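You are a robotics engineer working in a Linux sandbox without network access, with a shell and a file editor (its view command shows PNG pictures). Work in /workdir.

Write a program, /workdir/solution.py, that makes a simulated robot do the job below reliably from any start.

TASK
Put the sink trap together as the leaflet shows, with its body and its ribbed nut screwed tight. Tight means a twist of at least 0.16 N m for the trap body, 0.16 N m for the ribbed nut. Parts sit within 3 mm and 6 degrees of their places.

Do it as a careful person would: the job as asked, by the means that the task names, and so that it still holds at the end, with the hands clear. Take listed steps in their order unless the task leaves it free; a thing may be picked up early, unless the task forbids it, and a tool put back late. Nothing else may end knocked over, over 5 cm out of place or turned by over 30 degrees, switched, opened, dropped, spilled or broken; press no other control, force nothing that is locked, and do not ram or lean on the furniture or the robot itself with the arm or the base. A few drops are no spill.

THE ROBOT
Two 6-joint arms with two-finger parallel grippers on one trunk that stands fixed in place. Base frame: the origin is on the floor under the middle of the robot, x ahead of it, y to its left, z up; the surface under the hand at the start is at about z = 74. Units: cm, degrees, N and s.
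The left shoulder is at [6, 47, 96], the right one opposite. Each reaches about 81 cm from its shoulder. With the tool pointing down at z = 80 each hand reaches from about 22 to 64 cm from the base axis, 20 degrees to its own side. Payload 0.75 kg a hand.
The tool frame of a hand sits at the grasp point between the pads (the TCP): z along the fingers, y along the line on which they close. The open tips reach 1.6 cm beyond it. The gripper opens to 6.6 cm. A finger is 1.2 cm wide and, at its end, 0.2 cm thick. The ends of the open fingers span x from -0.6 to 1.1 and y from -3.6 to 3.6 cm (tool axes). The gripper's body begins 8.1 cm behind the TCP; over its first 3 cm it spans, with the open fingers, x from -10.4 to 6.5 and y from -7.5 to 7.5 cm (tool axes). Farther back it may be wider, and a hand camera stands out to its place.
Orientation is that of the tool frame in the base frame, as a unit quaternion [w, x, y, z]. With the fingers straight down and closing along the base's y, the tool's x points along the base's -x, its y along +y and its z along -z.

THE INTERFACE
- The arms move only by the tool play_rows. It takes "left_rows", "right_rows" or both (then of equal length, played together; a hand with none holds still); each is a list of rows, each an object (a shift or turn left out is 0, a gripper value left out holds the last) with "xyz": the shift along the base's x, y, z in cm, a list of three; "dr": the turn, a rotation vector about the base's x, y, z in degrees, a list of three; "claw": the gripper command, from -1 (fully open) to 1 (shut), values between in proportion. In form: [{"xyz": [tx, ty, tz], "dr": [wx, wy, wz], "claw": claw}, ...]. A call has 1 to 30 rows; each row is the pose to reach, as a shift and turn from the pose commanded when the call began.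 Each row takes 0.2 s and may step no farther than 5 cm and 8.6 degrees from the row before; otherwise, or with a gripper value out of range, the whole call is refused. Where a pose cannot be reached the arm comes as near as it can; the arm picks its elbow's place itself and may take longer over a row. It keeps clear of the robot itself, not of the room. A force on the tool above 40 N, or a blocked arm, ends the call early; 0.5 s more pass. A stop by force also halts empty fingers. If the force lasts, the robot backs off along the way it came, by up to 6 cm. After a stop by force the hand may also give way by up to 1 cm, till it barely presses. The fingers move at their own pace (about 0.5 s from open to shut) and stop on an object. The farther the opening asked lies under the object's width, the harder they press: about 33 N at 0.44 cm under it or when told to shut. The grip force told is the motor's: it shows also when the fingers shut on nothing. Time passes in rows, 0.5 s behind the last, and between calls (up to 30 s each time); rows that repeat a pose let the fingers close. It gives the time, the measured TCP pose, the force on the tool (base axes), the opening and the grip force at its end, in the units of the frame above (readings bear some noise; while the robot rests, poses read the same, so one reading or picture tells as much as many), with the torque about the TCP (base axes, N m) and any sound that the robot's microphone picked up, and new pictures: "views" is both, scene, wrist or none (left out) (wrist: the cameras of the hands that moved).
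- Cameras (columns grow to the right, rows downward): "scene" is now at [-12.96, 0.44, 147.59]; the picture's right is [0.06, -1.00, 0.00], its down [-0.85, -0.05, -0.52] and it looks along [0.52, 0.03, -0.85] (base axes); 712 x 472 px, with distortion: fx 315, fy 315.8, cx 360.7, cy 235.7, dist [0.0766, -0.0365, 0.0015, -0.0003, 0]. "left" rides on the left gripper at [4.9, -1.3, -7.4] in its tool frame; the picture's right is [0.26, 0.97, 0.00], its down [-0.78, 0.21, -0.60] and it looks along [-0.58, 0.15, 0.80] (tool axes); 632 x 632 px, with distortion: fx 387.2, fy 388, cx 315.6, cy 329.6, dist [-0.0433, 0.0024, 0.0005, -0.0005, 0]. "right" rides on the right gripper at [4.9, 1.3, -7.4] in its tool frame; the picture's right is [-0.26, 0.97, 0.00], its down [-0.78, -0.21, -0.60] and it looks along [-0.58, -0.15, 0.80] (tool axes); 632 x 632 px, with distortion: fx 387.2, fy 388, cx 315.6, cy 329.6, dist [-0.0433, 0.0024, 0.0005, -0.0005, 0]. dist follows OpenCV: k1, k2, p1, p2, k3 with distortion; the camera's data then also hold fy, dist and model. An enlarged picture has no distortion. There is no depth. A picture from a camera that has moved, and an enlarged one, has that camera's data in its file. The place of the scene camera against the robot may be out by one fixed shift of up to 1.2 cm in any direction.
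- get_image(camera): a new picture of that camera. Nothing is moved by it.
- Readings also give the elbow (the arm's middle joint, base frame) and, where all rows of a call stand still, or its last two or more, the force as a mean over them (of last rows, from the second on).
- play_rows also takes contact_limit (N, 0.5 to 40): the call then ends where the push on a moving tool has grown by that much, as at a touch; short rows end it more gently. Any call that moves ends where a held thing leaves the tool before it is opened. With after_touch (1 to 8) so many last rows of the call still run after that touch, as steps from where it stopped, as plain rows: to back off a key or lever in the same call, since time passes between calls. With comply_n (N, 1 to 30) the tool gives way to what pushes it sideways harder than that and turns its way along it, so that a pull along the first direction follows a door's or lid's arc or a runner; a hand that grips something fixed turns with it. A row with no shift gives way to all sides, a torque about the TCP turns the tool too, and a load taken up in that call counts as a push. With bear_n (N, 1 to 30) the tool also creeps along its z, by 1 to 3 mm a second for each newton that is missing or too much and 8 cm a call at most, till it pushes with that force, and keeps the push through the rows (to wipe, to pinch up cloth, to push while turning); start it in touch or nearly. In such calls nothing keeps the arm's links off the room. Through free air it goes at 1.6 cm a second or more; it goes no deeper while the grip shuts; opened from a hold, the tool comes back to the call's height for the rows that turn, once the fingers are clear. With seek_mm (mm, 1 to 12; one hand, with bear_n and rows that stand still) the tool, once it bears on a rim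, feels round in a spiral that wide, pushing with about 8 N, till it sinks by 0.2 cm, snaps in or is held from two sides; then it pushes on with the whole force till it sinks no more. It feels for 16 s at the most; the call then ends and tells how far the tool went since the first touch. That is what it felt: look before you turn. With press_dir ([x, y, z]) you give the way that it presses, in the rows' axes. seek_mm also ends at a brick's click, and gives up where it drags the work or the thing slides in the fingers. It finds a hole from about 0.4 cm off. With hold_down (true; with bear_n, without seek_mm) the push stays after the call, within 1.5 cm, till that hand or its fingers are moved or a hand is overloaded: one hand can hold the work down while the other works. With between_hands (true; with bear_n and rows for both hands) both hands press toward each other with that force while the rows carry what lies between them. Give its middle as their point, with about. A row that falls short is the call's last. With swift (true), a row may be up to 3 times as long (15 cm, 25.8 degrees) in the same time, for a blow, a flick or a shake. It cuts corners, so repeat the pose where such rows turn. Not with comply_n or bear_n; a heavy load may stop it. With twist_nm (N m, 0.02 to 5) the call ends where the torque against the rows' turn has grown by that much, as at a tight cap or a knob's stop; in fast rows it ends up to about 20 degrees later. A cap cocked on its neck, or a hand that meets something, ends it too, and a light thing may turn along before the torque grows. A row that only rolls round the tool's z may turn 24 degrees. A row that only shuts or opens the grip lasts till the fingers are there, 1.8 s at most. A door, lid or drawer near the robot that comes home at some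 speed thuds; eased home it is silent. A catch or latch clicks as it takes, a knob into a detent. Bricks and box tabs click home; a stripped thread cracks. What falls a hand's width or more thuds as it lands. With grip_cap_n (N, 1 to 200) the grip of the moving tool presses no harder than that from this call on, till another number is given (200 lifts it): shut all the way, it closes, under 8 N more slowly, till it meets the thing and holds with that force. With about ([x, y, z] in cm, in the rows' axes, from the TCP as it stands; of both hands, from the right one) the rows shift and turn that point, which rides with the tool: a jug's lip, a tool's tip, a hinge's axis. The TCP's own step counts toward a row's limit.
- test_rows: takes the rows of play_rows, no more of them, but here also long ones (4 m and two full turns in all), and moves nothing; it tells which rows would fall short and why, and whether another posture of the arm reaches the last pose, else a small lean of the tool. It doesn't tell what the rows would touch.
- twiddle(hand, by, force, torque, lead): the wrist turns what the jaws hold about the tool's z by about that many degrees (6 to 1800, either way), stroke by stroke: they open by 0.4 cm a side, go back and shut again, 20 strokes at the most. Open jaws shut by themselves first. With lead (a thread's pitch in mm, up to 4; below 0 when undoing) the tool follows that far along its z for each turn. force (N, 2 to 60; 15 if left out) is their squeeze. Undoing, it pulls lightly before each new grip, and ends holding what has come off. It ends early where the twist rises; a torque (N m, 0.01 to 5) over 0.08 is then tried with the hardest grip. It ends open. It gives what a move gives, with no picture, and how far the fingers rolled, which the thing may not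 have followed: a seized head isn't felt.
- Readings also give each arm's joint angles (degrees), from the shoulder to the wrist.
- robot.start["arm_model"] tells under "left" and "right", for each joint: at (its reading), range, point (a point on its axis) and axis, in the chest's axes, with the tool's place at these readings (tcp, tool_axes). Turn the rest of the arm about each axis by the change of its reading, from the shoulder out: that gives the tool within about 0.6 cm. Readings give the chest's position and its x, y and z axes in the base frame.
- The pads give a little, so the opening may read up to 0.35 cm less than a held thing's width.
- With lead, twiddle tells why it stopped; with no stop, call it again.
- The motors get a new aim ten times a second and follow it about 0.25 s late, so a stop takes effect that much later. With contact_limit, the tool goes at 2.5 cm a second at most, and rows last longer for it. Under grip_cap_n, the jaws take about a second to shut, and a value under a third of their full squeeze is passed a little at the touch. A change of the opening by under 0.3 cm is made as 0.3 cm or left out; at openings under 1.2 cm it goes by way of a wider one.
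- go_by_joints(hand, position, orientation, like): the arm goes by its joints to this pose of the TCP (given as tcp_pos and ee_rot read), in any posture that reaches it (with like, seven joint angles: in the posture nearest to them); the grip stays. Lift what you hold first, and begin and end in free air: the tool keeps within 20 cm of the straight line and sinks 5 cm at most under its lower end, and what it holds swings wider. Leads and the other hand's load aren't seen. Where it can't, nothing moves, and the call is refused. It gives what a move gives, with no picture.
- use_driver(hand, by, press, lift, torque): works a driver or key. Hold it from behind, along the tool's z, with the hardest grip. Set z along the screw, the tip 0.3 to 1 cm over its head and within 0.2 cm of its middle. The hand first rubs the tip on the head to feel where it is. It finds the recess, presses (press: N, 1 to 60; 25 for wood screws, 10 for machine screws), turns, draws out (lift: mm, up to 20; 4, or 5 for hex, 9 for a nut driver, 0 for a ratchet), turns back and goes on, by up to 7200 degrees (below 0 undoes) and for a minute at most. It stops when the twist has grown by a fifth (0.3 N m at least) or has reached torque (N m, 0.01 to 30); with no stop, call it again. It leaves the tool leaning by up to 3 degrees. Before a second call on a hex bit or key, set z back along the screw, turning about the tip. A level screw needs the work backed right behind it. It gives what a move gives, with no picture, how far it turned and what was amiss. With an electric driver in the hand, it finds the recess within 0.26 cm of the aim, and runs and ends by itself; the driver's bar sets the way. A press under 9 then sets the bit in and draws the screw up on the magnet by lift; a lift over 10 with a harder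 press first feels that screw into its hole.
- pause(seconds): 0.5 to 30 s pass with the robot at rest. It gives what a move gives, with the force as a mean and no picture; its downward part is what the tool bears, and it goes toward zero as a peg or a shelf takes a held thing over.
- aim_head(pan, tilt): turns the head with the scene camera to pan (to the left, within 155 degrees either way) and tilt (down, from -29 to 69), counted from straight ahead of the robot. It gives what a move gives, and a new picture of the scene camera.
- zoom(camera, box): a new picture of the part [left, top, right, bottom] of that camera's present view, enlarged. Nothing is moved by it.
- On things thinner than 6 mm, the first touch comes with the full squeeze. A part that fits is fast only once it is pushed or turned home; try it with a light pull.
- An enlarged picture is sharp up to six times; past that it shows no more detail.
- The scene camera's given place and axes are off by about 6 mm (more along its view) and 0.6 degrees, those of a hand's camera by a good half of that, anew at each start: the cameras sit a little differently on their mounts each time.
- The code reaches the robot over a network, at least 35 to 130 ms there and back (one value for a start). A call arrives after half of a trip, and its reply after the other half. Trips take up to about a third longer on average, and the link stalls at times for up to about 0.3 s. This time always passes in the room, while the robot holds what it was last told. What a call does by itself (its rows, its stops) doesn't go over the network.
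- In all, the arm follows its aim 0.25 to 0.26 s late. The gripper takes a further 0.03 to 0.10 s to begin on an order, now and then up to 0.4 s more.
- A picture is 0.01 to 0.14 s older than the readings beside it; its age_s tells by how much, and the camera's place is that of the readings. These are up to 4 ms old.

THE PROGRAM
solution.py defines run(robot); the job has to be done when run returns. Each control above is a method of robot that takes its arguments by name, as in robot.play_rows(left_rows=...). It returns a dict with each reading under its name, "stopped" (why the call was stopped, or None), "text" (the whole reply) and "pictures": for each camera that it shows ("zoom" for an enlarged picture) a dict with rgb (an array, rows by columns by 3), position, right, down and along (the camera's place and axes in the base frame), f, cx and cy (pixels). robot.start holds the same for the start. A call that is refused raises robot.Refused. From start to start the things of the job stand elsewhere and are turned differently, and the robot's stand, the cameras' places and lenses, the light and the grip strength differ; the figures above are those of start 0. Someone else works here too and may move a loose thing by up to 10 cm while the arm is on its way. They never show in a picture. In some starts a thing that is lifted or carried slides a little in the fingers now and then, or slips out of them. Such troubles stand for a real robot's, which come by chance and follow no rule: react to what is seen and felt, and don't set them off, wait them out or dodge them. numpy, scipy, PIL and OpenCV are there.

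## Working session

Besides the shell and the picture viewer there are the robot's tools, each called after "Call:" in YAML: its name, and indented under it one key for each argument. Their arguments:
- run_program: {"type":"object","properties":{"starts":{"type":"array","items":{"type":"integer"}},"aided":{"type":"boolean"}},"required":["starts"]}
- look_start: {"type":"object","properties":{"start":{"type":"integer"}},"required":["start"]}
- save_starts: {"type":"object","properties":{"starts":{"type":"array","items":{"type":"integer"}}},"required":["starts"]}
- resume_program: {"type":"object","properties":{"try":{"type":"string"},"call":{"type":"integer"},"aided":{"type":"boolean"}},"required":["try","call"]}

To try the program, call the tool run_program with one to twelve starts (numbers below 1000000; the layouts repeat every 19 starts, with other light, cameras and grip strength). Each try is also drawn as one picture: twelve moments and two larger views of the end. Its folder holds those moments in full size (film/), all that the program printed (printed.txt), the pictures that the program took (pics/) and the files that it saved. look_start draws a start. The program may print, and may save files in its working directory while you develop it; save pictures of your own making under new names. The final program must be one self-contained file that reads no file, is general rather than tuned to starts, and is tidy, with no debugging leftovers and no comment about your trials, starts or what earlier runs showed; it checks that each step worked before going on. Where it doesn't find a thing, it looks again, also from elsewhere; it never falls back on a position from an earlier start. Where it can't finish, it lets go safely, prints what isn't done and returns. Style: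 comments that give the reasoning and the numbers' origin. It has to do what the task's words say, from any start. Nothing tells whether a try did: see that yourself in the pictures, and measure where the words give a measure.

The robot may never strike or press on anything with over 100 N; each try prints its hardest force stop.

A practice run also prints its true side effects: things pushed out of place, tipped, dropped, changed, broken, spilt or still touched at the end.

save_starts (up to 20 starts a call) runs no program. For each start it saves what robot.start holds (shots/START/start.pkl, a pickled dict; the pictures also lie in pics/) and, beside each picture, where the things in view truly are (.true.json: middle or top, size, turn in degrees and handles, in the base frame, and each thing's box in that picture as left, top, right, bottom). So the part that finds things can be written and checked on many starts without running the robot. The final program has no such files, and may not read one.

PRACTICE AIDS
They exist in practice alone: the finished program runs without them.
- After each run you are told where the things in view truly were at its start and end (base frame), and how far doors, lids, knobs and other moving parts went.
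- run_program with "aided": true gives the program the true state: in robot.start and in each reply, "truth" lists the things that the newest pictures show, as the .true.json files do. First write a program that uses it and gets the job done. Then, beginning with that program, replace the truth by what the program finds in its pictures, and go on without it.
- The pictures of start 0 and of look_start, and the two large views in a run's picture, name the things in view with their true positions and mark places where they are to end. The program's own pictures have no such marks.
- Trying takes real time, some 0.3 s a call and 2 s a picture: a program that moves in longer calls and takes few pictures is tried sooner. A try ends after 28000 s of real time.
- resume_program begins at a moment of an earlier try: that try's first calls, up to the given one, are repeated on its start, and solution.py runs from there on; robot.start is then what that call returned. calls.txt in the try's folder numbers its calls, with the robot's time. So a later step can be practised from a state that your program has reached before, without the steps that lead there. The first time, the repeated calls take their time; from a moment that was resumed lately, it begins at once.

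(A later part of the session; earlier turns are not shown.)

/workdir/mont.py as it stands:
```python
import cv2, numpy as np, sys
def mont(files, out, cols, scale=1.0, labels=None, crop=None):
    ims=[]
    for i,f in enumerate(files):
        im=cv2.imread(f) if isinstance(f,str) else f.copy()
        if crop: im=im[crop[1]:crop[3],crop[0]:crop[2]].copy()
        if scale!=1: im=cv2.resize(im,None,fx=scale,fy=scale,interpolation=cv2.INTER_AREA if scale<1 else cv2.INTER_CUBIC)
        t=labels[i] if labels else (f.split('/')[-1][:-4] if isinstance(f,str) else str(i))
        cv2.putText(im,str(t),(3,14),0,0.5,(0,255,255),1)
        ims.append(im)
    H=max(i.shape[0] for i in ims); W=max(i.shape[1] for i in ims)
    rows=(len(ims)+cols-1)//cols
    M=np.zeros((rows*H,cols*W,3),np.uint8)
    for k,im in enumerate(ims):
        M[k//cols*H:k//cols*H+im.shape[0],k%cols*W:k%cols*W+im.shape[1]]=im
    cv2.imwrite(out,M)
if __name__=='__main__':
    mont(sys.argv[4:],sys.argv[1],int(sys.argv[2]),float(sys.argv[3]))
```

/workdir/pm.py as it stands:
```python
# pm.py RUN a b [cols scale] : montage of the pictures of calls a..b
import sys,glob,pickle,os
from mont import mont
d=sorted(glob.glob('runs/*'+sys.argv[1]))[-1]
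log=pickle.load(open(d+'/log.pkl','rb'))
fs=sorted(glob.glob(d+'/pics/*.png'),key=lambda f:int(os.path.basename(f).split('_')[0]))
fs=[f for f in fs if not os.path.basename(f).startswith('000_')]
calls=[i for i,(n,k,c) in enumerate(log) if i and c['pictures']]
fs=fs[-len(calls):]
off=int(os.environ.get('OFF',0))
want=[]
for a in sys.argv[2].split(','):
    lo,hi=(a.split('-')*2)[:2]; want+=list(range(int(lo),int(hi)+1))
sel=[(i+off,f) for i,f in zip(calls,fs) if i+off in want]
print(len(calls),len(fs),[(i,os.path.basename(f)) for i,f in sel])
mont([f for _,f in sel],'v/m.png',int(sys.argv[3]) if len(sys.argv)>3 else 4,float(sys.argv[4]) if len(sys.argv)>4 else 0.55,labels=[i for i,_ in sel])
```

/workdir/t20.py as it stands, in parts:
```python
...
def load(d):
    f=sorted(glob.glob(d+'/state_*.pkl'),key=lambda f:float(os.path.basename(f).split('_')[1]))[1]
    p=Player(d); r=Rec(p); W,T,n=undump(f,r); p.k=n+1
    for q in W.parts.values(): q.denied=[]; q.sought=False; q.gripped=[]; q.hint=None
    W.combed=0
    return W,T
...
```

View /workdir/runs/055_start200/film.png

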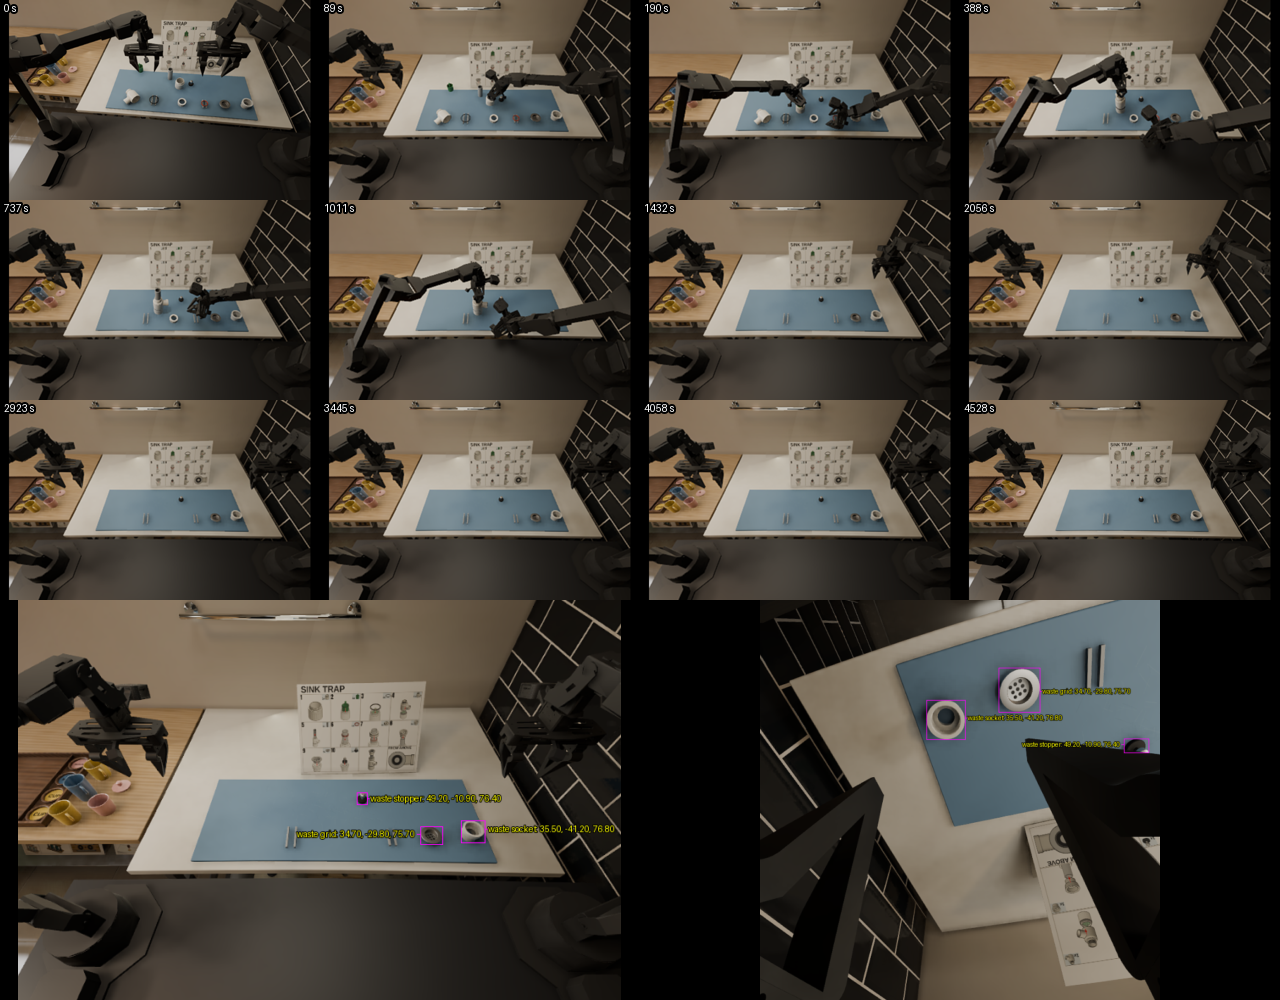

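```bash
cd /workdir && awk '/== screw the nut tight/{p=1} p' runs/055_start200/out.txt | cut -c1-330 | head -70; python3 - <<'E'
import pickle,numpy as np
log=pickle.load(open('runs/055_start200/log.pkl','rb'))
for i in range(570,598):
    n,k,c=log[i]
    t={t['name'].split()[-1]:t for t in c.get('truth') or []}
    print(i,n,len(k.get('left_rows',[])),{a:b for a,b in k.items() if a in('twist_nm','camera')},c.get('left_tcp_pos'),c.get('left_force'),c.get('left_gripper_width'),c.get('left_grasp_force'),c.get('left_joint angles'),(c.get('stopped') or '')[:40],[(s,t[s]['centre'],t[s]['tilt']) for s in ('nut',) if s in t])
E
```

```text
== screw the nut tight  t 880.2 n 503 (call 503)
     m 510 scene bowl + 0.75/19 [-0.02  0.01  0.  ] rot 0.0 lean 0.1 [40.28  4.04 74.86]
     m 510 scene socket + 0.71/65 [-0.  0.  0.] rot 0.0 lean 0.1 [ 35.55 -41.3   74.8 ]
     m 510 scene grid + 0.78/50 [ 0. -0. -0.] rot 0.4 lean 0.2 [ 34.76 -29.89  74.78]
     m 510 scene stopper + 0.77/36 [ 0. -0.  0.] rot 0.0 lean 0.0 [ 49.27 -10.8   74.8 ]
     m 516 left pipe + 0.89/22 [ 0.02 -0.07 -0.  ] rot 0.2 lean 0.3 [40.31  3.96 85.26]
     m 516 right pipe + 0.81/9 [-0.02 -0.01  0.  ] rot 0.2 lean 0.4 [40.28  3.97 85.26]
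     m 516 left nut + 0.63/23 [-0.03 -0.02  0.03] rot 2.6 lean 2.7 [40.21  3.96 87.18]
     m 516 right nut + 0.75/19 [-0.02 -0.02  0.01] rot 1.1 lean 1.8 [40.2   3.92 87.19]
  inspect 516 nut True True [-0.08 -0.02  1.93] lean 1.8 nut[40.4, 3.9] t0 z87.1 pipe[40.4, 3.9] t0 z85.2
    glide 521 True 4,-5,-182(|4) -5,5,-98(-29|1) -7,4,-65(-22|5) 8,-2,-18(-44|2) 7,-1,-6(-37|3)
  stroke 530 1 0.00 150:0.10/12 150:0.04/29 90:0.07/18 30:0.04/17 -30:0.12/20 -90:0.10/22 -150:0.05/22 -150:-0.07/6 -150:-0.00/6
     m 533 left pipe + 0.81/24 [-0.11  0.08  0.  ] rot 0.1 lean 0.4 [40.17  4.02 85.26]
     m 533 right pipe + 0.92/13 [0.02 0.04 0.  ] rot 0.7 lean 0.2 [40.18  4.05 85.26]
     m 533 left nut + 0.63/23 [-0.   -0.    0.01] rot 2.5 lean 2.3 [40.14  4.01 86.95]
     m 533 right nut + 0.69/18 [-0.05 -0.01 -0.04] rot 0.8 lean 1.7 [40.1   4.02 86.91]
  inspect 533 nut True True [-0.05 -0.01  1.65] lean 1.8 nut[40.3, 4.0] t0 z86.9 pipe[40.3, 4.0] t0 z85.2
    glide 540 True -7,-1,-176(|4) -7,-2,-126(-3|3) 6,-3,-55(-23|3) 0,-2,-42(-11|3) 8,-5,2(-30|4)
  stroke 549 1 0.00 150:0.01/10 150:0.02/28 90:0.05/19 30:0.12/21 -30:0.09/26 -90:0.09/18 -149:0.06/25 -150:-0.02/9 -150:-0.00/6
     m 552 left pipe + 0.81/25 [-0.26  0.15 -0.  ] rot 0.2 lean 0.3 [39.9   4.19 85.26]
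     m 552 right pipe + 0.89/14 [0.01 0.03 0.  ] rot 0.4 lean 0.2 [39.91  4.21 85.26]
     m 552 left nut + 0.60/23 [-0.02  0.03  0.03] rot 2.0 lean 2.0 [39.92  4.23 86.69]
     m 552 right nut + 0.77/18 [-0.02  0.01  0.03] rot 1.4 lean 0.6 [39.88  4.24 86.72]
  inspect 552 nut True True [-0.02  0.02  1.45] lean 0.7 nut[40.0, 4.2] t0 z86.6 pipe[40.0, 4.1] t0 z85.2
    glide 558 True 0,-2,-196(|4) 4,-1,-116(-5|4) 2,-5,-73(-1|4) 14,-1,-3(-43|-1)
  stroke 567 1 0.00 150:-0.03/4 150:0.01/20 90:0.05/18 30:0.04/18 -30:0.03/15 -89:0.06/16 -149:0.08/16 -149:0.00/6 -149:0.01/7
     m 570 left pipe + 0.82/25 [-0.31  0.15  0.  ] rot 0.1 lean 0.2 [39.59  4.37 85.27]
     m 570 right pipe + 0.84/13 [-0.01  0.03 -0.  ] rot 0.1 lean 0.2 [39.57  4.4  85.26]
     m 570 left nut + 0.60/23 [-0.01  0.02  0.03] rot 0.4 lean 0.4 [39.57  4.42 86.49]
     m 570 right nut + 0.72/18 [-0.03  0.03 -0.03] rot 0.2 lean 0.3 [39.54  4.44 86.46]
  inspect 570 nut True True [-0.04  0.03  1.2 ] lean 0.3 nut[39.7, 4.3] t0 z86.4 pipe[39.7, 4.3] t0 z85.2
    glide 578 True -17,-6,-191(|4) 6,-1,-110(-14|4) -3,-1,-71(-9|4) 8,0,-40(-12|4) 5,-2,-23(-3|3) 2,-1,-1(-2|3)
  stroke 593 1 0.29 150:-0.01/10 150:0.01/21 90:0.02/25 31:0.02/24 -29:0.06/14 -89:0.09/13 -149:0.26/16 -149:-0.01/11 -149:0.10/19 -154:0.22/19 -159:0.28/19 -166:0.30/12 -172:0.17/18 -172:-0.00/10 -172:-0.03/9
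     m 596 left pipe - 0.18/24 [0. 0. 0.] rot 0.0 lean 0.2 [39.57  4.41 85.26]
     m 596 right pipe ? 0.00/0 [0. 0. 0.] rot 0.0 lean 0.2 [39.57  4.41 85.26]
     m 596 left pipe - 0.25/28 [0. 0. 0.] rot 0.0 lean 0.2 [39.57  4.41 85.26]
     m 596 right pipe ? 0.00/0 [0. 0. 0.] rot 0.0 lean 0.2 [39.57  4.41 85.26]
     m 596 left nut - 0.22/16 [0. 0. 0.] rot 0.0 lean 0.2 [39.57  4.41 86.26]
     m 596 right nut - 0.37/11 [0. 0. 0.] rot 0.0 lean 0.2 [39.57  4.41 86.26]
     m 596 left nut - 0.16/36 [0. 0. 0.] rot 0.0 lean 42.1 [39.64  4.38 91.53]
     m 596 right nut ? 0.00/0 [0. 0. 0.] rot 0.0 lean 42.1 [39.64  4.38 91.53]
     m 596 left nut + 0.53/17 [-0.22  0.95  0.14] rot 7.8 lean 8.0 [39.43  5.48 88.31]
     m 596 right nut + 0.72/9 [ 0.05 -0.01 -0.01] rot 3.5 lean 9.3 [39.5   5.49 88.31]
     m 596 left nut - 0.17/38 [0. 0. 0.] rot 0.0 lean 42.1 [39.64  4.38 92.13]
     m 596 right nut ? 0.00/0 [0. 0. 0.] rot 0.0 lean 42.1 [39.64  4.38 92.13]
     m 596 left nut - 0.19/29 [0. 0. 0.] rot 0.0 lean 42.2 [39.63  4.35 91.53]
     m 596 right nut ? 0.00/0 [0. 0. 0.] rot 0.0 lean 42.2 [39.63  4.35 91.53]
     m 596 left nut - 0.30/21 [0. 0. 0.] rot 0.0 lean 0.2 [39.58  4.4  90.16]
     m 596 right nut ? 0.00/0 [0. 0. 0.] rot 0.0 lean 0.2 [39.58  4.4  90.16]
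     m 596 left nut - 0.18/31 [0. 0. 0.] rot 0.0 lean 42.2 [39.63  4.35 92.13]
     m 596 right nut ? 0.00/0 [0. 0. 0.] rot 0.0 lean 42.2 [39.63  4.35 92.13]
  inspect 596 nut True False [0.   0.41 3.04] lean 8.7 nut[39.5, 5.2] t12 z87.6 pipe[39.2, 4.8] t12 z86.8
  TROUBLE 596 the nut isn't on its thread
  !! 597 go_by_joints heard: thud, thud, thud
== fit the nut (again)  t 1081.5 n 603 (call 603)
     m 610 scene bowl - 0.01/18 [0. 0. 0.] rot 0.0 lean 0.2 [39.47  5.16 74.86]
     m 610 scene socket + 0.72/65 [-0.01  0.02  0.  ] rot 0.0 lean 0.1 [ 35.53 -41.3   74.8 ]
     m 610 scene grid + 0.77/50 [-0.01  0.02 -0.  ] rot 0.4 lean 0.2 [ 34.74 -29.89  74.78]
     m 610 scene stopper + 0.75/36 [-0.    0.02  0.  ] rot 0.0 lean 0.0 [ 49.26 -10.81  74.8 ]
  search 610 **bowl
     m 612 left stopper + 0.72/35 [ 0. -0. -0.] rot 0.0 lean 0.0 [ 49.26 -10.81  74.8 ]
     m 612 left grid ? 0.00/0 [0. 0. 0.] rot 0.0 lean 0.2 [ 34.74 -29.89  74.78]
  search 612 **bowl
     m 614 left stopper + 1.00/6 [-0.  0.  0.] rot 0.0 lean 0.0 [ 49.26 -10.81  74.8 ]
  search 614 **bowl
     m 616 left stopper + 0.76/20 [-0.  0.  0.] rot 0.0 lean 0.0 [ 49.25 -10.8   74.8 ]
  search 616 **bowl
     m 619 right stopper + 0.69/35 [-0. -0. -0.] rot 0.0 lean 0.0 [ 49.25 -10.81  74.8 ]
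  search 619 **bowl
  search 622 **bowl
570 zoom 0 {'camera': 'right'} None None None None None  [('nut', [39.7, 4.3, 87.5], 0)]
571 play_rows 30 {} [39.75, 3.64, 98.83] [9.9, -13.1, 2.5] 6.61 0.0 [53.2, 34.3, 0.0, 53.5, -3.1, 83.2, -40.9]  [('nut', [39.7, 4.3, 87.5], 0)]
572 play_rows 30 {} [39.8, 3.74, 98.15] [-8.7, 10.5, -3.8] 6.61 0.1 [53.1, 34.5, 0.0, 54.5, -3.0, 82.3, 134.2]  [('nut', [39.7, 4.3, 87.5], 0)]
573 play_rows 18 {} [39.8, 3.76, 90.62] [2.9, -2.8, 3.4] 6.61 0.1 [53.1, 42.2, 0.0, 54.9, -3.0, 81.4, 150.1]  [('nut', [39.7, 4.3, 87.5], 0)]
574 play_rows 4 {} [39.62, 3.92, 89.8] [2.7, -4.7, 3.5] 6.61 0.1 [53.1, 42.2, 0.0, 56.4, -2.9, 80.2, 150.1]  [('nut', [39.7, 4.3, 87.5], 0)]
575 play_rows 4 {} [39.67, 3.85, 89.41] [2.2, -2.1, 3.0] 6.61 0.1 [53.1, 42.3, 0.0, 56.9, -2.9, 79.3, 150.2]  [('nut', [39.7, 4.3, 87.5], 0)]
576 play_rows 4 {} [39.59, 3.93, 89.1] [2.3, -3.2, 3.5] 6.61 0.1 [53.1, 42.3, 0.0, 57.5, -2.9, 78.8, 150.2]  [('nut', [39.7, 4.3, 87.5], 0)]
577 play_rows 4 {} [39.63, 3.91, 88.93] [-0.4, -1.3, 2.9] 6.61 0.0 [53.1, 42.5, 0.0, 57.5, -2.9, 78.7, 150.2]  [('nut', [39.7, 4.3, 87.5], 0)]
578 play_rows 4 {} [39.64, 3.88, 88.71] [1.8, 0.3, 3.6] 6.61 0.0 [53.1, 42.7, 0.0, 57.6, -2.9, 78.5, 150.2]  [('nut', [39.7, 4.3, 87.5], 0)]
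579 play_rows 3 {} [39.65, 3.87, 88.68] [3.5, -4.9, 8.3] 4.9 23.3 [53.1, 42.7, 0.0, 57.6, -2.9, 78.4, 150.2]  [('nut', [39.7, 4.3, 87.5], 0)]
580 play_rows 2 {} [39.66, 3.87, 88.63] [1.7, -3.6, 21.1] 4.9 23.6 [53.1, 42.7, 0.0, 57.7, -2.9, 78.3, 150.2]  [('nut', [39.7, 4.3, 87.5], 0)]
581 play_rows 9 {'twist_nm': 0.25} [39.56, 4.04, 87.93] [10.0, -12.7, 19.4] 4.93 23.1 [53.1, 43.0, 0.0, 58.5, -2.9, 77.6, 90.4]  [('nut', [39.6, 4.4, 87.4], 0)]
582 play_rows 9 {'twist_nm': 0.25} [39.42, 4.09, 87.45] [9.5, -12.5, 18.1] 4.83 22.4 [53.1, 43.3, 0.0, 59.0, -3.0, 77.4, 30.6]  [('nut', [39.5, 4.5, 87.4], 1)]
583 play_rows 9 {'twist_nm': 0.25} [39.37, 4.11, 87.36] [-2.3, 4.6, 13.0] 4.83 21.3 [53.2, 43.6, 0.0, 58.6, -3.0, 77.8, -29.3]  [('nut', [39.4, 4.5, 87.4], 1)]
584 play_rows 9 {'twist_nm': 0.25} [39.34, 4.05, 87.24] [-0.6, 0.3, 13.3] 4.83 21.8 [53.2, 43.7, 0.0, 58.6, -2.9, 77.7, -89.4]  [('nut', [39.3, 4.5, 87.3], 0)]
585 play_rows 9 {'twist_nm': 0.25} [39.38, 4.27, 87.0] [2.2, -2.8, 15.8] 4.83 20.8 [53.1, 43.8, 0.0, 58.9, -3.1, 77.7, -148.6]  [('nut', [39.4, 4.7, 87.3], 0)]
586 go_by_joints 0 {} [39.37, 4.27, 87.03] [-6.4, 8.8, -0.4] 4.83 21.2 [53.1, 43.8, 0.0, 58.9, -3.2, 77.7, -149.0]  [('nut', [39.4, 4.8, 87.3], 0)]
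587 play_rows 2 {} [39.34, 4.33, 86.93] [3.6, -4.7, 17.6] 4.83 21.2 [53.1, 43.6, 0.0, 59.4, -3.1, 77.3, -148.8]  [('nut', [39.3, 4.8, 87.3], 0)]
588 play_rows 1 {} [39.13, 4.4, 86.63] [6.2, -9.5, 15.4] 4.76 20.0 [53.1, 43.6, 0.0, 60.0, -2.8, 77.0, -153.7]  [('nut', [39.1, 4.8, 87.3], 0)]
589 play_rows 1 {} [39.13, 4.32, 86.61] [6.5, -8.5, 15.7] 4.72 18.1 [53.1, 43.6, 0.0, 60.0, -2.7, 76.8, -159.4]  [('nut', [39.1, 4.8, 87.3], 0)]
590 play_rows 1 {} [39.13, 4.31, 86.6] [-3.2, 2.1, 11.5] 4.72 18.4 [53.1, 43.7, 0.0, 59.8, -2.7, 76.9, -165.5]  [('nut', [39.1, 4.8, 87.3], 0)]
591 play_rows 1 {} [39.04, 4.28, 86.59] [1.7, -6.8, 16.1] 4.69 18.4 [53.2, 43.7, 0.0, 59.8, -2.7, 77.1, -171.8]  [('nut', [39.1, 4.7, 87.3], 0)]
592 go_by_joints 0 {} [39.03, 4.26, 86.61] [-5.8, 7.4, -4.1] 4.69 18.6 [53.3, 43.7, 0.0, 59.8, -2.7, 77.1, -172.1]  [('nut', [39.1, 4.7, 87.3], 0)]
593 play_rows 3 {} [39.0, 4.24, 86.68] [-5.8, 6.4, -2.7] 6.58 0.2 [53.3, 43.7, 0.0, 59.6, -2.6, 77.3, -171.9]  [('nut', [39.6, 5.4, 87.4], 1)]
594 play_rows 6 {} [39.03, 4.21, 89.12] [7.0, -9.3, -0.5] 6.61 0.0 [53.3, 42.8, 0.0, 56.7, -2.6, 81.4, -171.9]  [('nut', [39.5, 5.3, 89.4], 10)]
595 zoom 0 {'camera': 'left'} None None None None None  [('nut', [39.5, 5.3, 89.4], 10)]
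596 zoom 0 {'camera': 'right'} None None None None None  [('nut', [39.5, 5.2, 89.3], 12)]
597 go_by_joints 0 {} [39.07, 4.15, 89.08] [4.2, -4.7, -0.6] 6.61 0.0 [53.3, 42.7, 0.0, 56.8, -2.6, 81.0, -171.9]  [('nut', [21.8, 4.5, 70.4], 155)]
```

```bash
cd /workdir && python3 pm.py 055_start200 569-570,595-596 4 0.6
```

```text
338 338 [(569, '620_zoom.png'), (570, '621_zoom.png'), (595, '647_zoom.png'), (596, '648_zoom.png')]
```

View /workdir/v/m.png

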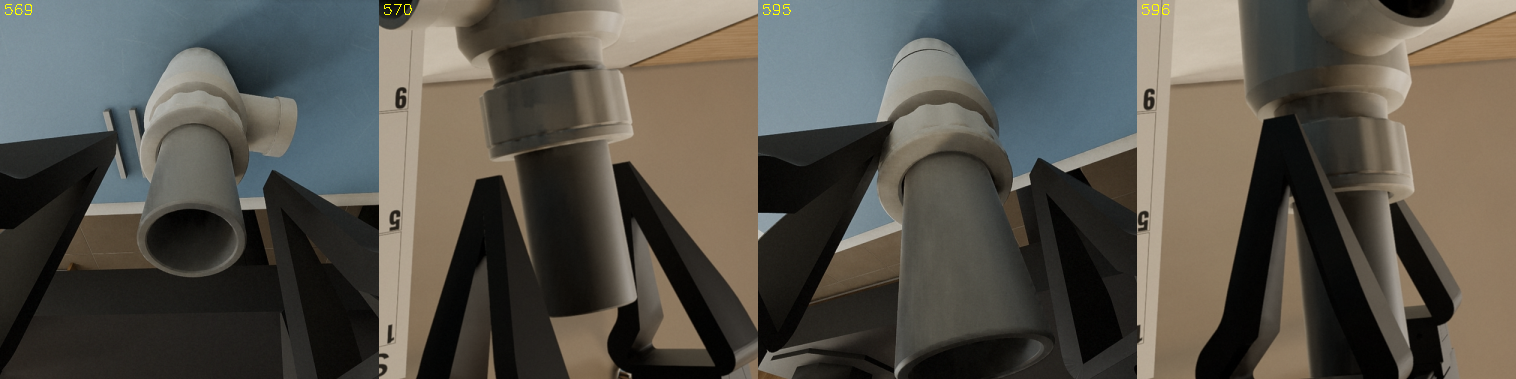

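```bash
cd /workdir && cat > t37.py <<'E'
import pickle,numpy as np,glob,re
for d in sorted(glob.glob('runs/05[015]*')+glob.glob('runs/049*')):
    try: log=pickle.load(open(d+'/log.pkl','rb'))
    except Exception: continue
    rows=[];step=None
    for l in open(d+'/out.txt'):
        if l.startswith('=='): step=l.split()[3]
        m=re.match(r'  stroke (\d+) (-?1) ([\d.]+) (.*)',l)
        if m:
            n=int(m[1]); k=len(m[4].split()); cs=log[n-k+1:n+1]
            side='left' if 'left_rows' in cs[0][1] else 'right'
            z=np.array([c[side+'_tcp_pos'][2] for _,_,c in cs]); r=np.array([c[side+'_joint angles'][6] for _,_,c in cs])
            slide=z[0]-z-np.abs(r-r[0])/360*.3
            g=[c[side+'_grasp_force'] for _,_,c in cs]
            j=[i for i,c in enumerate(cs) if c[0]=='go_by_joints'][0]
            rows.append((step,float(m[3]),slide[j],slide[-2],g[0],g[-2]))
    s=''
    for st in ('body','nut'):
        rr=[r for r in rows if r[0]==st]
        if rr: s+=' %s g%.0f '%(st,rr[0][4])+' '.join('%.1f'%r[2]+('>%.1f(%.2f)'%(r[3],r[1]) if r[1] else '') for r in rr)
        s=s.ljust(48)
    if rows: print(d[5:].ljust(13),s)
E
python3 t37.py
```

```text
049_start48    body g33 0.1 0.0 0.0 0.2>0.2(0.33)              nut g33 0.0 0.1 0.1 0.0>0.1(0.38)
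049_start49    body g22 0.2 0.7 0.6 0.6>0.6(0.39)              nut g22 0.7 0.3 0.5 0.8>1.0(0.32)
049_start50    body g33 0.2 0.0 0.0 0.3>0.3(0.34)             
049_start51    body g34 0.0 0.1 0.0 0.1>0.0(0.42)              nut g34 0.0 0.1 0.1 0.1>0.1(0.33)
049_start55    body g33 0.0 0.1 0.0 0.3>0.3(0.41)              nut g33 0.1 0.0 0.1 -0.0>0.0(0.34)
049_start58    body g25 0.9 0.6 0.5 0.6>0.5(0.41)              nut g25 0.7 0.1 0.6 0.9>1.1(0.32)
049_start59    body g30 0.3 0.1 0.3 0.7 0.3>0.4(0.32)          nut g30 0.2 0.1 0.2 0.3 0.1>0.2(0.34)
049_start60    body g33 0.1 0.2 0.1 0.0>0.1(0.36)              nut g33 0.2 0.1 0.1 0.1>0.1(0.35)
049_start63    body g24 0.3 0.3 0.3 0.1>0.2(0.36)              nut g24 0.0 0.2 0.4 0.6>1.1(0.22) 0.6>0.6(0.40)
049_start76    body g27 0.5 0.8 0.8 0.6>0.6(0.37)              nut g26 0.5 0.7 0.7 0.8>1.0(0.34)
050_start12    body g33 0.2 0.4 0.4 0.7>0.7(0.36)              nut g33 0.6 0.2 0.4 0.6>0.7(0.38)
050_start26    body g33 0.0 0.0 0.0 0.3>0.3(0.37)              nut g32 0.0 0.1 0.1 0.0>0.0(0.46)
050_start30    body g26 0.4 0.3 0.3 0.7>0.7(0.40)              nut g27 0.3 0.3 0.1 0.7>0.7(0.35)
050_start50    body g33 0.0 0.0 0.1 0.1>0.1(0.39)              nut g33 0.1 0.1 0.0 0.1>0.1(0.36)
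050_start64    body g26 0.0 0.2 0.1 0.1>0.1(0.32)              nut g26 0.1 0.1 0.3 0.1>0.2(0.34)
050_start68    body g33 0.0 0.1 0.2 0.2>0.2(0.42)              nut g32 0.2 0.1 0.2 0.1>0.2(0.39)
050_start78    body g33 0.1 0.1 0.1 0.4>0.4(0.34)              nut g33 0.1 0.2 0.2 0.6>0.7(0.34)
050_start80    body g33 0.1 0.0 0.0 0.2>0.2(0.43)              nut g33 0.0 0.0 0.0 0.0>0.0(0.35)
050_start83    body g23 0.5 0.3 0.0 0.4>0.4(0.37)              nut g23 0.3 0.3 0.3 0.2>0.3(0.37)
050_start85    body g33 0.0 0.1 0.0 0.1>0.1(0.38)              nut g33 0.0 0.0 0.0 0.1>0.2(0.33)
050_start87    body g33 0.1 0.1 0.1 0.0>0.1(0.33)              nut g33 0.0 0.1 0.1 0.4>0.4(0.37)
050_start91    body g30 0.2 0.3 0.2 0.3>0.3(0.36)              nut g29 0.1 0.2 0.2 0.4>0.5(0.37)
055_start200   body g22 0.5 0.7 0.5 0.5>0.5(0.42)              nut g23 0.2 0.3 0.8 1.4>1.8(0.29)
055_start202   body g26 0.6 0.3 0.7 0.6>0.6(0.35)              nut g25 0.6 1.4 0.8 1.0 0.6>0.7(0.38)
055_start204   body g33 0.3 0.2 0.3 0.7>0.7(0.48)              nut g33 0.3 0.2 0.3 0.3>0.3(0.44)
055_start205   body g31 0.2 0.3 0.2 0.5>0.5(0.35)             
055_start206   body g21 0.7 0.7 0.4 0.7>0.7(0.43)             
055_start207   body g33 0.0 0.0 0.0 0.0>0.3(0.37)              nut g33 0.0 0.0 0.1 0.0>0.0(0.35)
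055_start210   body g33 0.4 0.1 0.2 0.3>0.4(0.35)             
```

```bash
cd /workdir && awk '/n 700/{p=1} p' runs/055_start210/out.txt | awk '/pick washer/{p=1} p' | cut -c1-250 | head -44; python3 pm.py 055_start210 738-749 4 0.6; echo; grep -B1 -A12 "pick washer" runs/055_start200/out.txt | head -14 | cut -c1-250
```

```text
  pick washer right cost 1.4 slant 10 q [ 58.  35.  99. -13.  41.  67.] -> [51. 35. 57.  0. 78. -2.] [39.19 -2.62 94.4 ] wash[33.1, -8.2] t0 z74.8
     m 717 right washer + 0.94/24 [-0.02  0.    0.01] rot 0.3 lean 0.2 [32.85 -8.17 74.78]
     m 719 right washer + 0.87/19 [0. 0. 0.] rot 0.2 lean 0.2 [32.85 -8.17 74.79]
    glide 724 True -25,3,-126(|2) -12,2,-81(-4|4) -13,2,-53(0|4) -11,1,-18(21|4) -17,2,-10(30|4) -8,2,6(26|3)
     m 727 right washer + 0.93/15 [ 0.06 -0.07 -0.04] rot 2.7 lean 2.3 [32.84 -8.2  84.75]
  held 727 0.29 lean 2.3 wash[33.0, -8.3] t2 z84.6
     m 731 right washer + 0.92/16 [-0.15 -0.19 -0.28] rot 2.7 lean 2.6 [39.05 -2.9  95.33]
     m 731 left washer + 0.96/12 [-0.06  0.05  0.01] rot 0.8 lean 3.1 [38.99 -2.85 95.34]
     m 731 right pipe + 0.81/18 [ 0.03 -0.07 -0.01] rot 0.1 lean 0.2 [39.22 -2.68 85.18]
     m 731 left pipe + 0.81/23 [-0.02 -0.02  0.  ] rot 0.4 lean 0.6 [39.18 -2.69 85.18]
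   aim 731 [-0.2   0.15 10.19] lean 3.3 wash[39.1, -2.8] t3 z95.2 pipe[39.4, -2.8] t0 z85.2
     m 734 right washer + 0.92/16 [ 0.    0.01 -0.01] rot 0.1 lean 14.4 [39.08 -2.64 96.04]
     m 734 left washer + 0.90/16 [0.01 0.04 0.03] rot 0.5 lean 14.9 [39.09 -2.6  96.07]
     m 734 right pipe + 0.80/22 [-0.    0.02 -0.  ] rot 0.3 lean 0.3 [39.19 -2.69 85.18]
     m 734 left pipe + 0.81/23 [0.01 0.   0.01] rot 0.4 lean 0.6 [39.18 -2.66 85.19]
   aim 734 [ 0.01  0.09 10.88] lean 15.4 wash[39.3, -2.6] t15 z95.3 pipe[39.4, -2.8] t0 z85.2
    glide 740 True -3,-15,-121(|3) 4,10,-77(-5|4) -1,13,-53(2|4) -0,-0,-16(-10|3) -2,-0,-12(2|4) -5,-2,-1(4|5)
     m 745 right washer + 0.89/11 [-0.01 -0.01 -0.03] rot 0.2 lean 1.2 [39.55 -2.92 93.16]
     m 745 left washer + 0.95/12 [-0.01  0.02 -0.01] rot 0.8 lean 1.9 [39.55 -2.9  93.15]
     m 745 right pipe + 0.89/17 [ 0.18 -0.12 -0.  ] rot 2.2 lean 2.8 [39.2  -2.72 85.19]
     m 745 left pipe + 0.88/22 [-0.04 -0.05  0.01] rot 1.4 lean 3.4 [39.11 -2.75 85.2 ]
   aim 745 [ 0.15 -0.44  7.94] lean 5.3 wash[39.8, -3.0] t2 z93.0 pipe[39.6, -2.9] t3 z85.2
     m 749 right pipe - 0.18/24 [0. 0. 0.] rot 0.0 lean 3.4 [39.11 -2.75 85.2 ]
     m 749 left pipe + 0.42/22 [0.03 0.17 0.  ] rot 0.8 lean 3.5 [39.12 -2.64 85.2 ]
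     m 749 right washer + 0.85/14 [-0.12  0.04 -0.01] rot 1.2 lean 2.4 [39.14 -2.62 87.38]
     m 749 left washer + 0.95/11 [-0.01 -0.01  0.03] rot 1.9 lean 0.6 [39.14 -2.63 87.41]
  inspect 749 washer True True [ 0.01 -0.05  2.21] lean 2.6 wash[39.4, -2.7] t0 z87.4 pipe[39.5, -2.6] t2 z86.9
== fit the nut  t 1437.1 n 750 (call 750)
     m 756 scene bowl + 0.74/21 [ 0.04 -0.    0.  ] rot 0.0 lean 0.1 [39.13 -2.63 74.79]
     m 756 scene nut + 0.78/50 [-0. -0.  0.] rot 0.0 lean 0.1 [ 28.3  -29.55  74.78]
     m 756 scene socket + 0.65/64 [ 0.  0. -0.] rot 0.0 lean 0.3 [ 52.3  -27.76  74.8 ]
     m 756 scene grid + 0.70/52 [ 0.01  0.   -0.  ] rot 0.1 lean 0.2 [29.82  0.71 74.81]
     m 756 scene stopper + 0.79/36 [ 0.01 -0.   -0.  ] rot 0.0 lean 0.1 [ 30.17 -20.62  74.77]
  LIES 756 nut nut[28.4, -29.5] t0 z74.8 trap [39.13 -2.63] believed (array([ 28.3 , -29.55,  75.88]), 0) missing []
  pick nut right cost 0.8 slant 25 q [ 46.  27. 119. -14.  57. 162.] -> [54. 28. 86. -1. 41.  3.] [39.14 -2.64 87.11] nut[28.4, -29.5] t0 z74.8
  !! 759 play_rows stopped in row 3 (right hand): the force on the tool passed its limit at 40 N (the readings are from after the stop); the commanded pose is now the measured one
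  TROUBLE 760 the right arm was stopped (stopped in row 3 (right hand): the force on the tool passed its limit at 40 N (the readings are from after the stop); the commanded pose is now the measured one)
== fit the nut (again)  t 1463.2 n 765 (call 765)
     m 771 scene bowl + 0.74/21 [0.01 0.01 0.  ] rot 0.0 lean 0.1 [39.14 -2.63 74.79]
     m 771 scene nut + 0.78/50 [0. 0. 0.] rot 0.0 lean 0.1 [ 28.31 -29.55  74.78]
     m 771 scene socket + 0.65/64 [ 0.  0. -0.] rot 0.0 lean 0.3 [ 52.31 -27.76  74.8 ]
     m 771 scene grid + 0.70/52 [ 0.01 -0.   -0.  ] rot 0.1 lean 0.2 [29.82  0.71 74.81]
     m 771 scene stopper + 0.79/35 [ 0. -0. -0.] rot 0.0 lean 0.1 [ 30.17 -20.62  74.77]
  LIES 771 nut nut[28.4, -29.5] t0 z74.8 trap [39.14 -2.63] believed (array([ 28.3 , -29.55,  75.88]), 0) missing []
440 440 [(744, '801_zoom.png'), (745, '802_zoom.png'), (748, '805_zoom.png'), (749, '806_zoom.png')]

     m 372 scene stopper + 0.78/36 [-0.  0.  0.] rot 0.0 lean 0.0 [ 49.31 -10.79  74.8 ]
  pick washer right cost 1.2 slant 20 q [  45.   41.   88.    5.   70. -163.] -> [55. 42. 47. -3. 71.  8.] [40.32  4.04 94.43] wash[34.5, -18.5] t0 z75.6
     m 376 right washer + 0.95/23 [0.05 0.04 0.01] rot 0.3 lean 1.2 [ 34.61 -18.47  75.55]
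     m 378 right washer + 0.91/18 [ 0.01  0.04 -0.  ] rot 0.1 lean 1.1 [ 34.63 -18.43  75.55]
    glide 382 True -24,8,-121(|3) -27,3,-84(-10|3) -21,4,-51(-9|3) -19,4,-29(-6|3) -30,2,-5(16|3)
     m 385 right washer + 0.92/15 [ 0.34  0.21 -0.12] rot 3.7 lean 5.3 [ 35.26 -18.09  77.56]
  held 385 0.24 lean 5.3 wash[35.2, -18.1] t4 z77.5
  TROUBLE 388 the right arm was stopped (it fell short)
     m 396 right washer + 0.94/16 [-0.01 -0.01 -0.06] rot 1.0 lean 0.9 [ 44.23 -25.26  77.82]
    glide 403 True 7,-4,-202(|2) -1,1,-136(-14|4) -3,1,-76(11|4) -13,2,-64(29|4) -6,4,-27(18|4) -7,5,-11(27|5) -11,5,-6(34|7)
     m 406 right washer + 0.88/22 [-0.01 -0.01 -0.08] rot 0.4 lean 0.4 [ 44.26 -25.24  74.72]
== fit the washer (again)  t 714.7 n 407 (call 407)
     m 412 scene bowl + 0.78/19 [ 0. -0.  0.] rot 0.0 lean 0.3 [40.32  4.11 74.83]
     m 412 scene washer + 0.76/28 [0.26 0.07 0.19] rot 0.3 lean 0.6 [ 44.52 -25.18  74.91]
```

View /workdir/v/m.png

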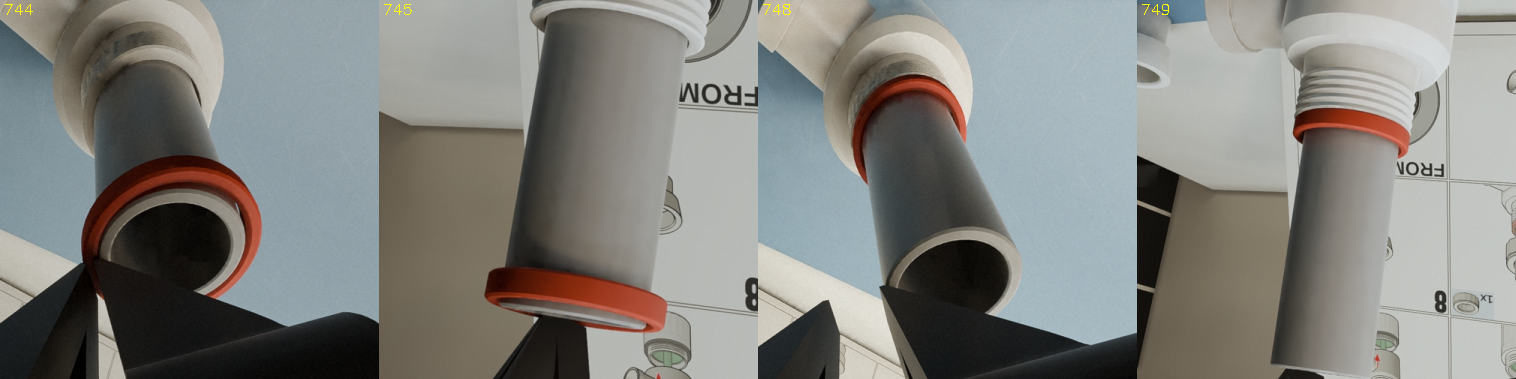

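```bash
cd /workdir && python3 - <<'E'
import pickle,numpy as np
def show(run,a,b,side,names):
    log=pickle.load(open('runs/%s/log.pkl'%run,'rb'))
    for i in range(a,b):
        n,k,c=log[i]
        t={t['name'].split()[-1]:t for t in c.get('truth') or []}
        print(i,n,len(k.get(side+'_rows',[])),c.get(side+'_tcp_pos'),c.get(side+'_force'),c.get(side+'_gripper_width'),c.get(side+'_grasp_force'),c.get(side+'_joint angles'),(c.get('stopped') or '')[:40],[(s,t[s]['centre'],t[s]['tilt']) for s in names if s in t])
show('055_start210',740,760,'right',['pipe'])
show('055_start200',383,391,'right',['washer'])
E
for f in runs/05[05]*/out.txt runs/049*/out.txt; do grep -B6 "inspect.*washer" $f | grep "   aim" | tail -1 | cut -c1-140; done
```

```text
740 play_rows 4 [40.2, -3.2, 96.59] [1.9, 2.6, 4.2] 0.17 33.1 [58.2, 32.7, 0.0, 62.7, -18.3, 72.9, 12.4]  [('pipe', [39.4, -2.8, 89.4], 0)]
741 play_rows 4 [40.36, -3.39, 96.31] [1.9, 3.2, 3.4] 0.17 33.1 [58.0, 32.8, 0.0, 63.1, -18.4, 72.5, 12.4]  [('pipe', [39.4, -2.8, 89.4], 0)]
742 play_rows 4 [40.42, -3.59, 96.04] [4.0, 8.5, 6.0] 0.17 33.4 [57.8, 32.8, 0.0, 63.6, -18.4, 72.3, 12.2]  [('pipe', [39.5, -2.9, 89.5], 2)]
743 play_rows 22 [41.12, -3.94, 95.45] [3.1, 4.9, 4.7] 0.17 32.6 [52.0, 32.7, 0.0, 63.4, -3.5, 70.8, 4.8]  [('pipe', [39.6, -2.9, 89.5], 3)]
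744 zoom 0 None None None None None  [('pipe', [39.6, -2.9, 89.5], 3)]
745 zoom 0 None None None None None  [('pipe', [39.6, -2.9, 89.5], 3)]
746 play_rows 3 [41.19, -3.92, 95.46] [4.3, 5.0, 5.0] 1.25 0.2 [51.9, 32.6, 0.0, 63.5, -3.5, 70.6, 4.8]  [('pipe', [39.5, -2.6, 89.5], 2)]
747 play_rows 5 [41.17, -4.0, 97.25] [7.2, 10.4, 2.3] 1.25 0.1 [51.9, 32.1, 0.0, 60.9, -3.5, 73.7, 4.7]  [('pipe', [39.5, -2.6, 91.3], 2)]
748 zoom 0 None None None None None  [('pipe', [39.5, -2.6, 91.3], 2)]
749 zoom 0 None None None None None  [('pipe', [39.5, -2.6, 91.3], 2)]
750 pause 0 [41.17, -4.01, 97.23] [6.3, 8.7, 2.8] 1.25 0.1 [51.9, 32.1, 0.0, 61.0, -3.5, 73.6, 4.7]  [('pipe', [39.5, -2.7, 91.2], 2)]
751 play_rows 0 [41.14, -4.02, 97.22] [5.0, 7.3, 1.9] 1.25 0.0 [51.9, 32.0, 0.0, 61.2, -3.5, 73.6, 4.7]  [('pipe', [39.4, -2.7, 91.2], 2)]
752 play_rows 20 [30.11, -38.28, 107.24] [3.9, 0.4, 4.4] 1.25 0.1 [20.6, -19.4, 0.0, 107.6, -0.9, 91.8, 19.5]  [('pipe', [28.6, -35.6, 101.6], 16)]
753 zoom 0 None None None None None  [('pipe', [28.6, -35.6, 101.6], 16)]
754 zoom 0 None None None None None  [('pipe', [28.6, -35.6, 101.6], 16)]
755 zoom 0 None None None None None  [('pipe', [28.6, -35.6, 101.6], 16)]
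756 zoom 0 None None None None None  [('pipe', [28.6, -35.6, 101.6], 16)]
757 play_rows 3 [30.08, -38.26, 107.22] [-0.5, 1.2, -1.5] 6.55 0.1 [20.5, -19.4, 0.0, 107.7, -0.7, 91.8, 19.5]  [('pipe', [28.6, -32.9, 101.6], 16)]
758 play_rows 30 [30.09, -26.63, 84.86] [-5.1, -0.7, 36.2] 6.47 0.2 [47.7, 17.7, 0.0, 112.7, -12.8, 69.1, 157.6]  [('pipe', [34.7, -28.9, 79.2], 8)]
759 play_rows 9 [29.97, -26.44, 84.82] [-2.6, -1.2, 4.1] 6.55 0.1 [48.3, 17.8, 0.0, 112.7, -13.0, 69.0, 159.9] stopped in row 3 (right hand): the force [('pipe', [34.7, -28.8, 79.2], 8)]
383 play_rows 3 [34.27, -16.61, 77.48] [-5.3, -5.7, 3.7] 0.24 23.1 [46.2, 40.9, 0.0, 86.8, 1.9, 70.9, -160.4]  [('washer', [34.9, -18.2, 76.0], 5)]
384 play_rows 5 [34.54, -16.53, 79.48] [4.7, 4.0, -0.8] 0.24 23.0 [46.2, 38.8, 0.0, 86.2, 1.5, 73.2, -160.1]  [('washer', [35.2, -18.1, 77.9], 4)]
385 zoom 0 None None None None None  [('washer', [35.2, -18.1, 77.9], 4)]
386 play_rows 30 [41.59, -1.51, 93.65] [-2.2, -1.3, -5.8] 0.24 22.6 [54.4, 44.7, 0.0, 45.0, -7.2, 83.6, -39.4]  [('washer', [40.1, -2.4, 91.8], 15)]
387 play_rows 22 [41.55, 3.09, 98.74] [-5.1, -8.9, -5.4] 0.24 23.0 [58.1, 49.8, 0.0, 27.0, -10.7, 87.4, 15.2]  [('washer', [40.4, 4.0, 96.8], 1)]
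388 go_by_joints 0 [41.49, 3.06, 98.92] [-7.0, -12.7, -6.9] 0.24 22.5 [58.1, 49.8, 0.0, 26.6, -10.7, 87.9, 15.2]  [('washer', [40.4, 4.0, 97.0], 1)]
389 go_by_joints 0 [41.49, 3.06, 98.95] [-7.3, -13.2, -6.2] 0.24 22.5 [58.1, 49.8, 0.0, 26.6, -10.7, 87.9, 15.2]  [('washer', [40.4, 4.0, 97.0], 1)]
390 go_by_joints 0 [41.46, 3.01, 99.01] [-6.8, -12.1, -6.1] 0.24 22.9 [58.1, 49.9, 0.0, 26.4, -10.7, 88.2, 15.1]  [('washer', [40.3, 3.9, 97.1], 1)]
   aim 392 [ 0.13 -0.16  7.99] lean 3.5 wash[31.4, -1.2] t3 z93.0 pipe[31.3, -1.2] t2 z85.2
   aim 437 [-0.01 -0.34  8.11] lean 3.7 wash[26.0, -4.2] t1 z93.2 pipe[25.8, -4.2] t3 z85.1
   aim 403 [ 0.03 -0.12  8.11] lean 3.2 wash[25.6, -9.7] t3 z93.1 pipe[25.6, -9.7] t1 z85.2
   aim 392 [ 0.08 -0.24  8.25] lean 5.2 wash[31.3, -0.9] t4 z93.2 pipe[31.2, -0.9] t2 z85.2
   aim 573 [ 0.03 -0.29  8.19] lean 4.5 wash[26.1, -9.2] t2 z93.3 pipe[26.0, -9.2] t2 z85.2
   aim 408 [ 0.08 -0.28  8.16] lean 4.2 wash[31.1, -4.8] t3 z93.2 pipe[31.0, -4.8] t2 z85.2
   aim 446 [0.02 0.18 8.15] lean 3.1 wash[42.4, -4.6] t2 z93.2 pipe[42.4, -4.7] t2 z85.2
   aim 434 [-0.01 -0.28  8.11] lean 3.1 wash[26.0, -4.5] t2 z93.2 pipe[25.9, -4.4] t2 z85.2
   aim 393 [ 0.07 -0.31  8.04] lean 4.2 wash[30.7, 1.9] t3 z93.1 pipe[30.6, 1.9] t3 z85.2
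   aim 456 [-0.02 -0.29  8.11] lean 4.3 wash[31.0, -5.3] t3 z93.2 pipe[30.9, -5.3] t2 z85.2
   aim 453 [-0.1  -0.22  8.28] lean 2.5 wash[40.5, 3.7] t2 z93.4 pipe[40.4, 3.8] t1 z85.2
   aim 395 [ 0.07 -0.22  8.1 ] lean 3.1 wash[30.6, -1.1] t2 z93.2 pipe[30.5, -1.0] t2 z85.2
   aim 400 [ 0.13 -0.31  8.11] lean 4.5 wash[26.1, -3.1] t3 z93.2 pipe[26.0, -3.1] t2 z85.2
   aim 680 [ 0.   -0.34  8.23] lean 4.3 wash[30.9, -5.4] t2 z93.3 pipe[30.8, -5.3] t178 z85.2
   aim 399 [-0.01 -0.37  8.09] lean 3.7 wash[25.6, 4.6] t1 z93.3 pipe[25.4, 4.7] t3 z85.2
   aim 745 [ 0.15 -0.44  7.94] lean 5.3 wash[39.8, -3.0] t2 z93.0 pipe[39.6, -2.9] t3 z85.2
   aim 438 [ 0.02 -0.29  8.18] lean 3.6 wash[40.4, 3.2] t3 z93.2 pipe[40.2, 3.3] t2 z85.2
   aim 484 [-0.03 -0.39  8.16] lean 7.5 wash[26.0, -10.0] t5 z93.1 pipe[25.9, -10.0] t2 z85.2
   aim 427 [0.03 0.4  8.23] lean 6.0 wash[30.5, -0.6] t4 z93.2 pipe[30.6, -0.7] t3 z85.2
   aim 401 [-0.04 -0.24  8.14] lean 3.3 wash[26.3, 4.8] t2 z93.2 pipe[26.2, 4.8] t2 z85.2
   aim 405 [ 0.06 -0.18  8.11] lean 2.7 wash[39.1, -3.3] t1 z93.3 pipe[39.0, -3.2] t2 z85.2
   aim 419 [ 0.05 -0.25  8.18] lean 6.5 wash[30.8, -4.8] t5 z93.1 pipe[30.7, -4.7] t2 z85.2
   aim 413 [0.25 0.37 8.22] lean 5.7 wash[42.6, 5.6] t3 z93.3 pipe[42.6, 5.4] t3 z85.2
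   aim 404 [ 0.09 -0.19  8.1 ] lean 3.0 wash[30.8, 6.3] t3 z93.2 pipe[30.7, 6.3] t2 z85.2
   aim 401 [ 0.1  -0.38  8.15] lean 4.7 wash[25.8, -3.9] t2 z93.2 pipe[25.7, -3.8] t3 z85.1
```

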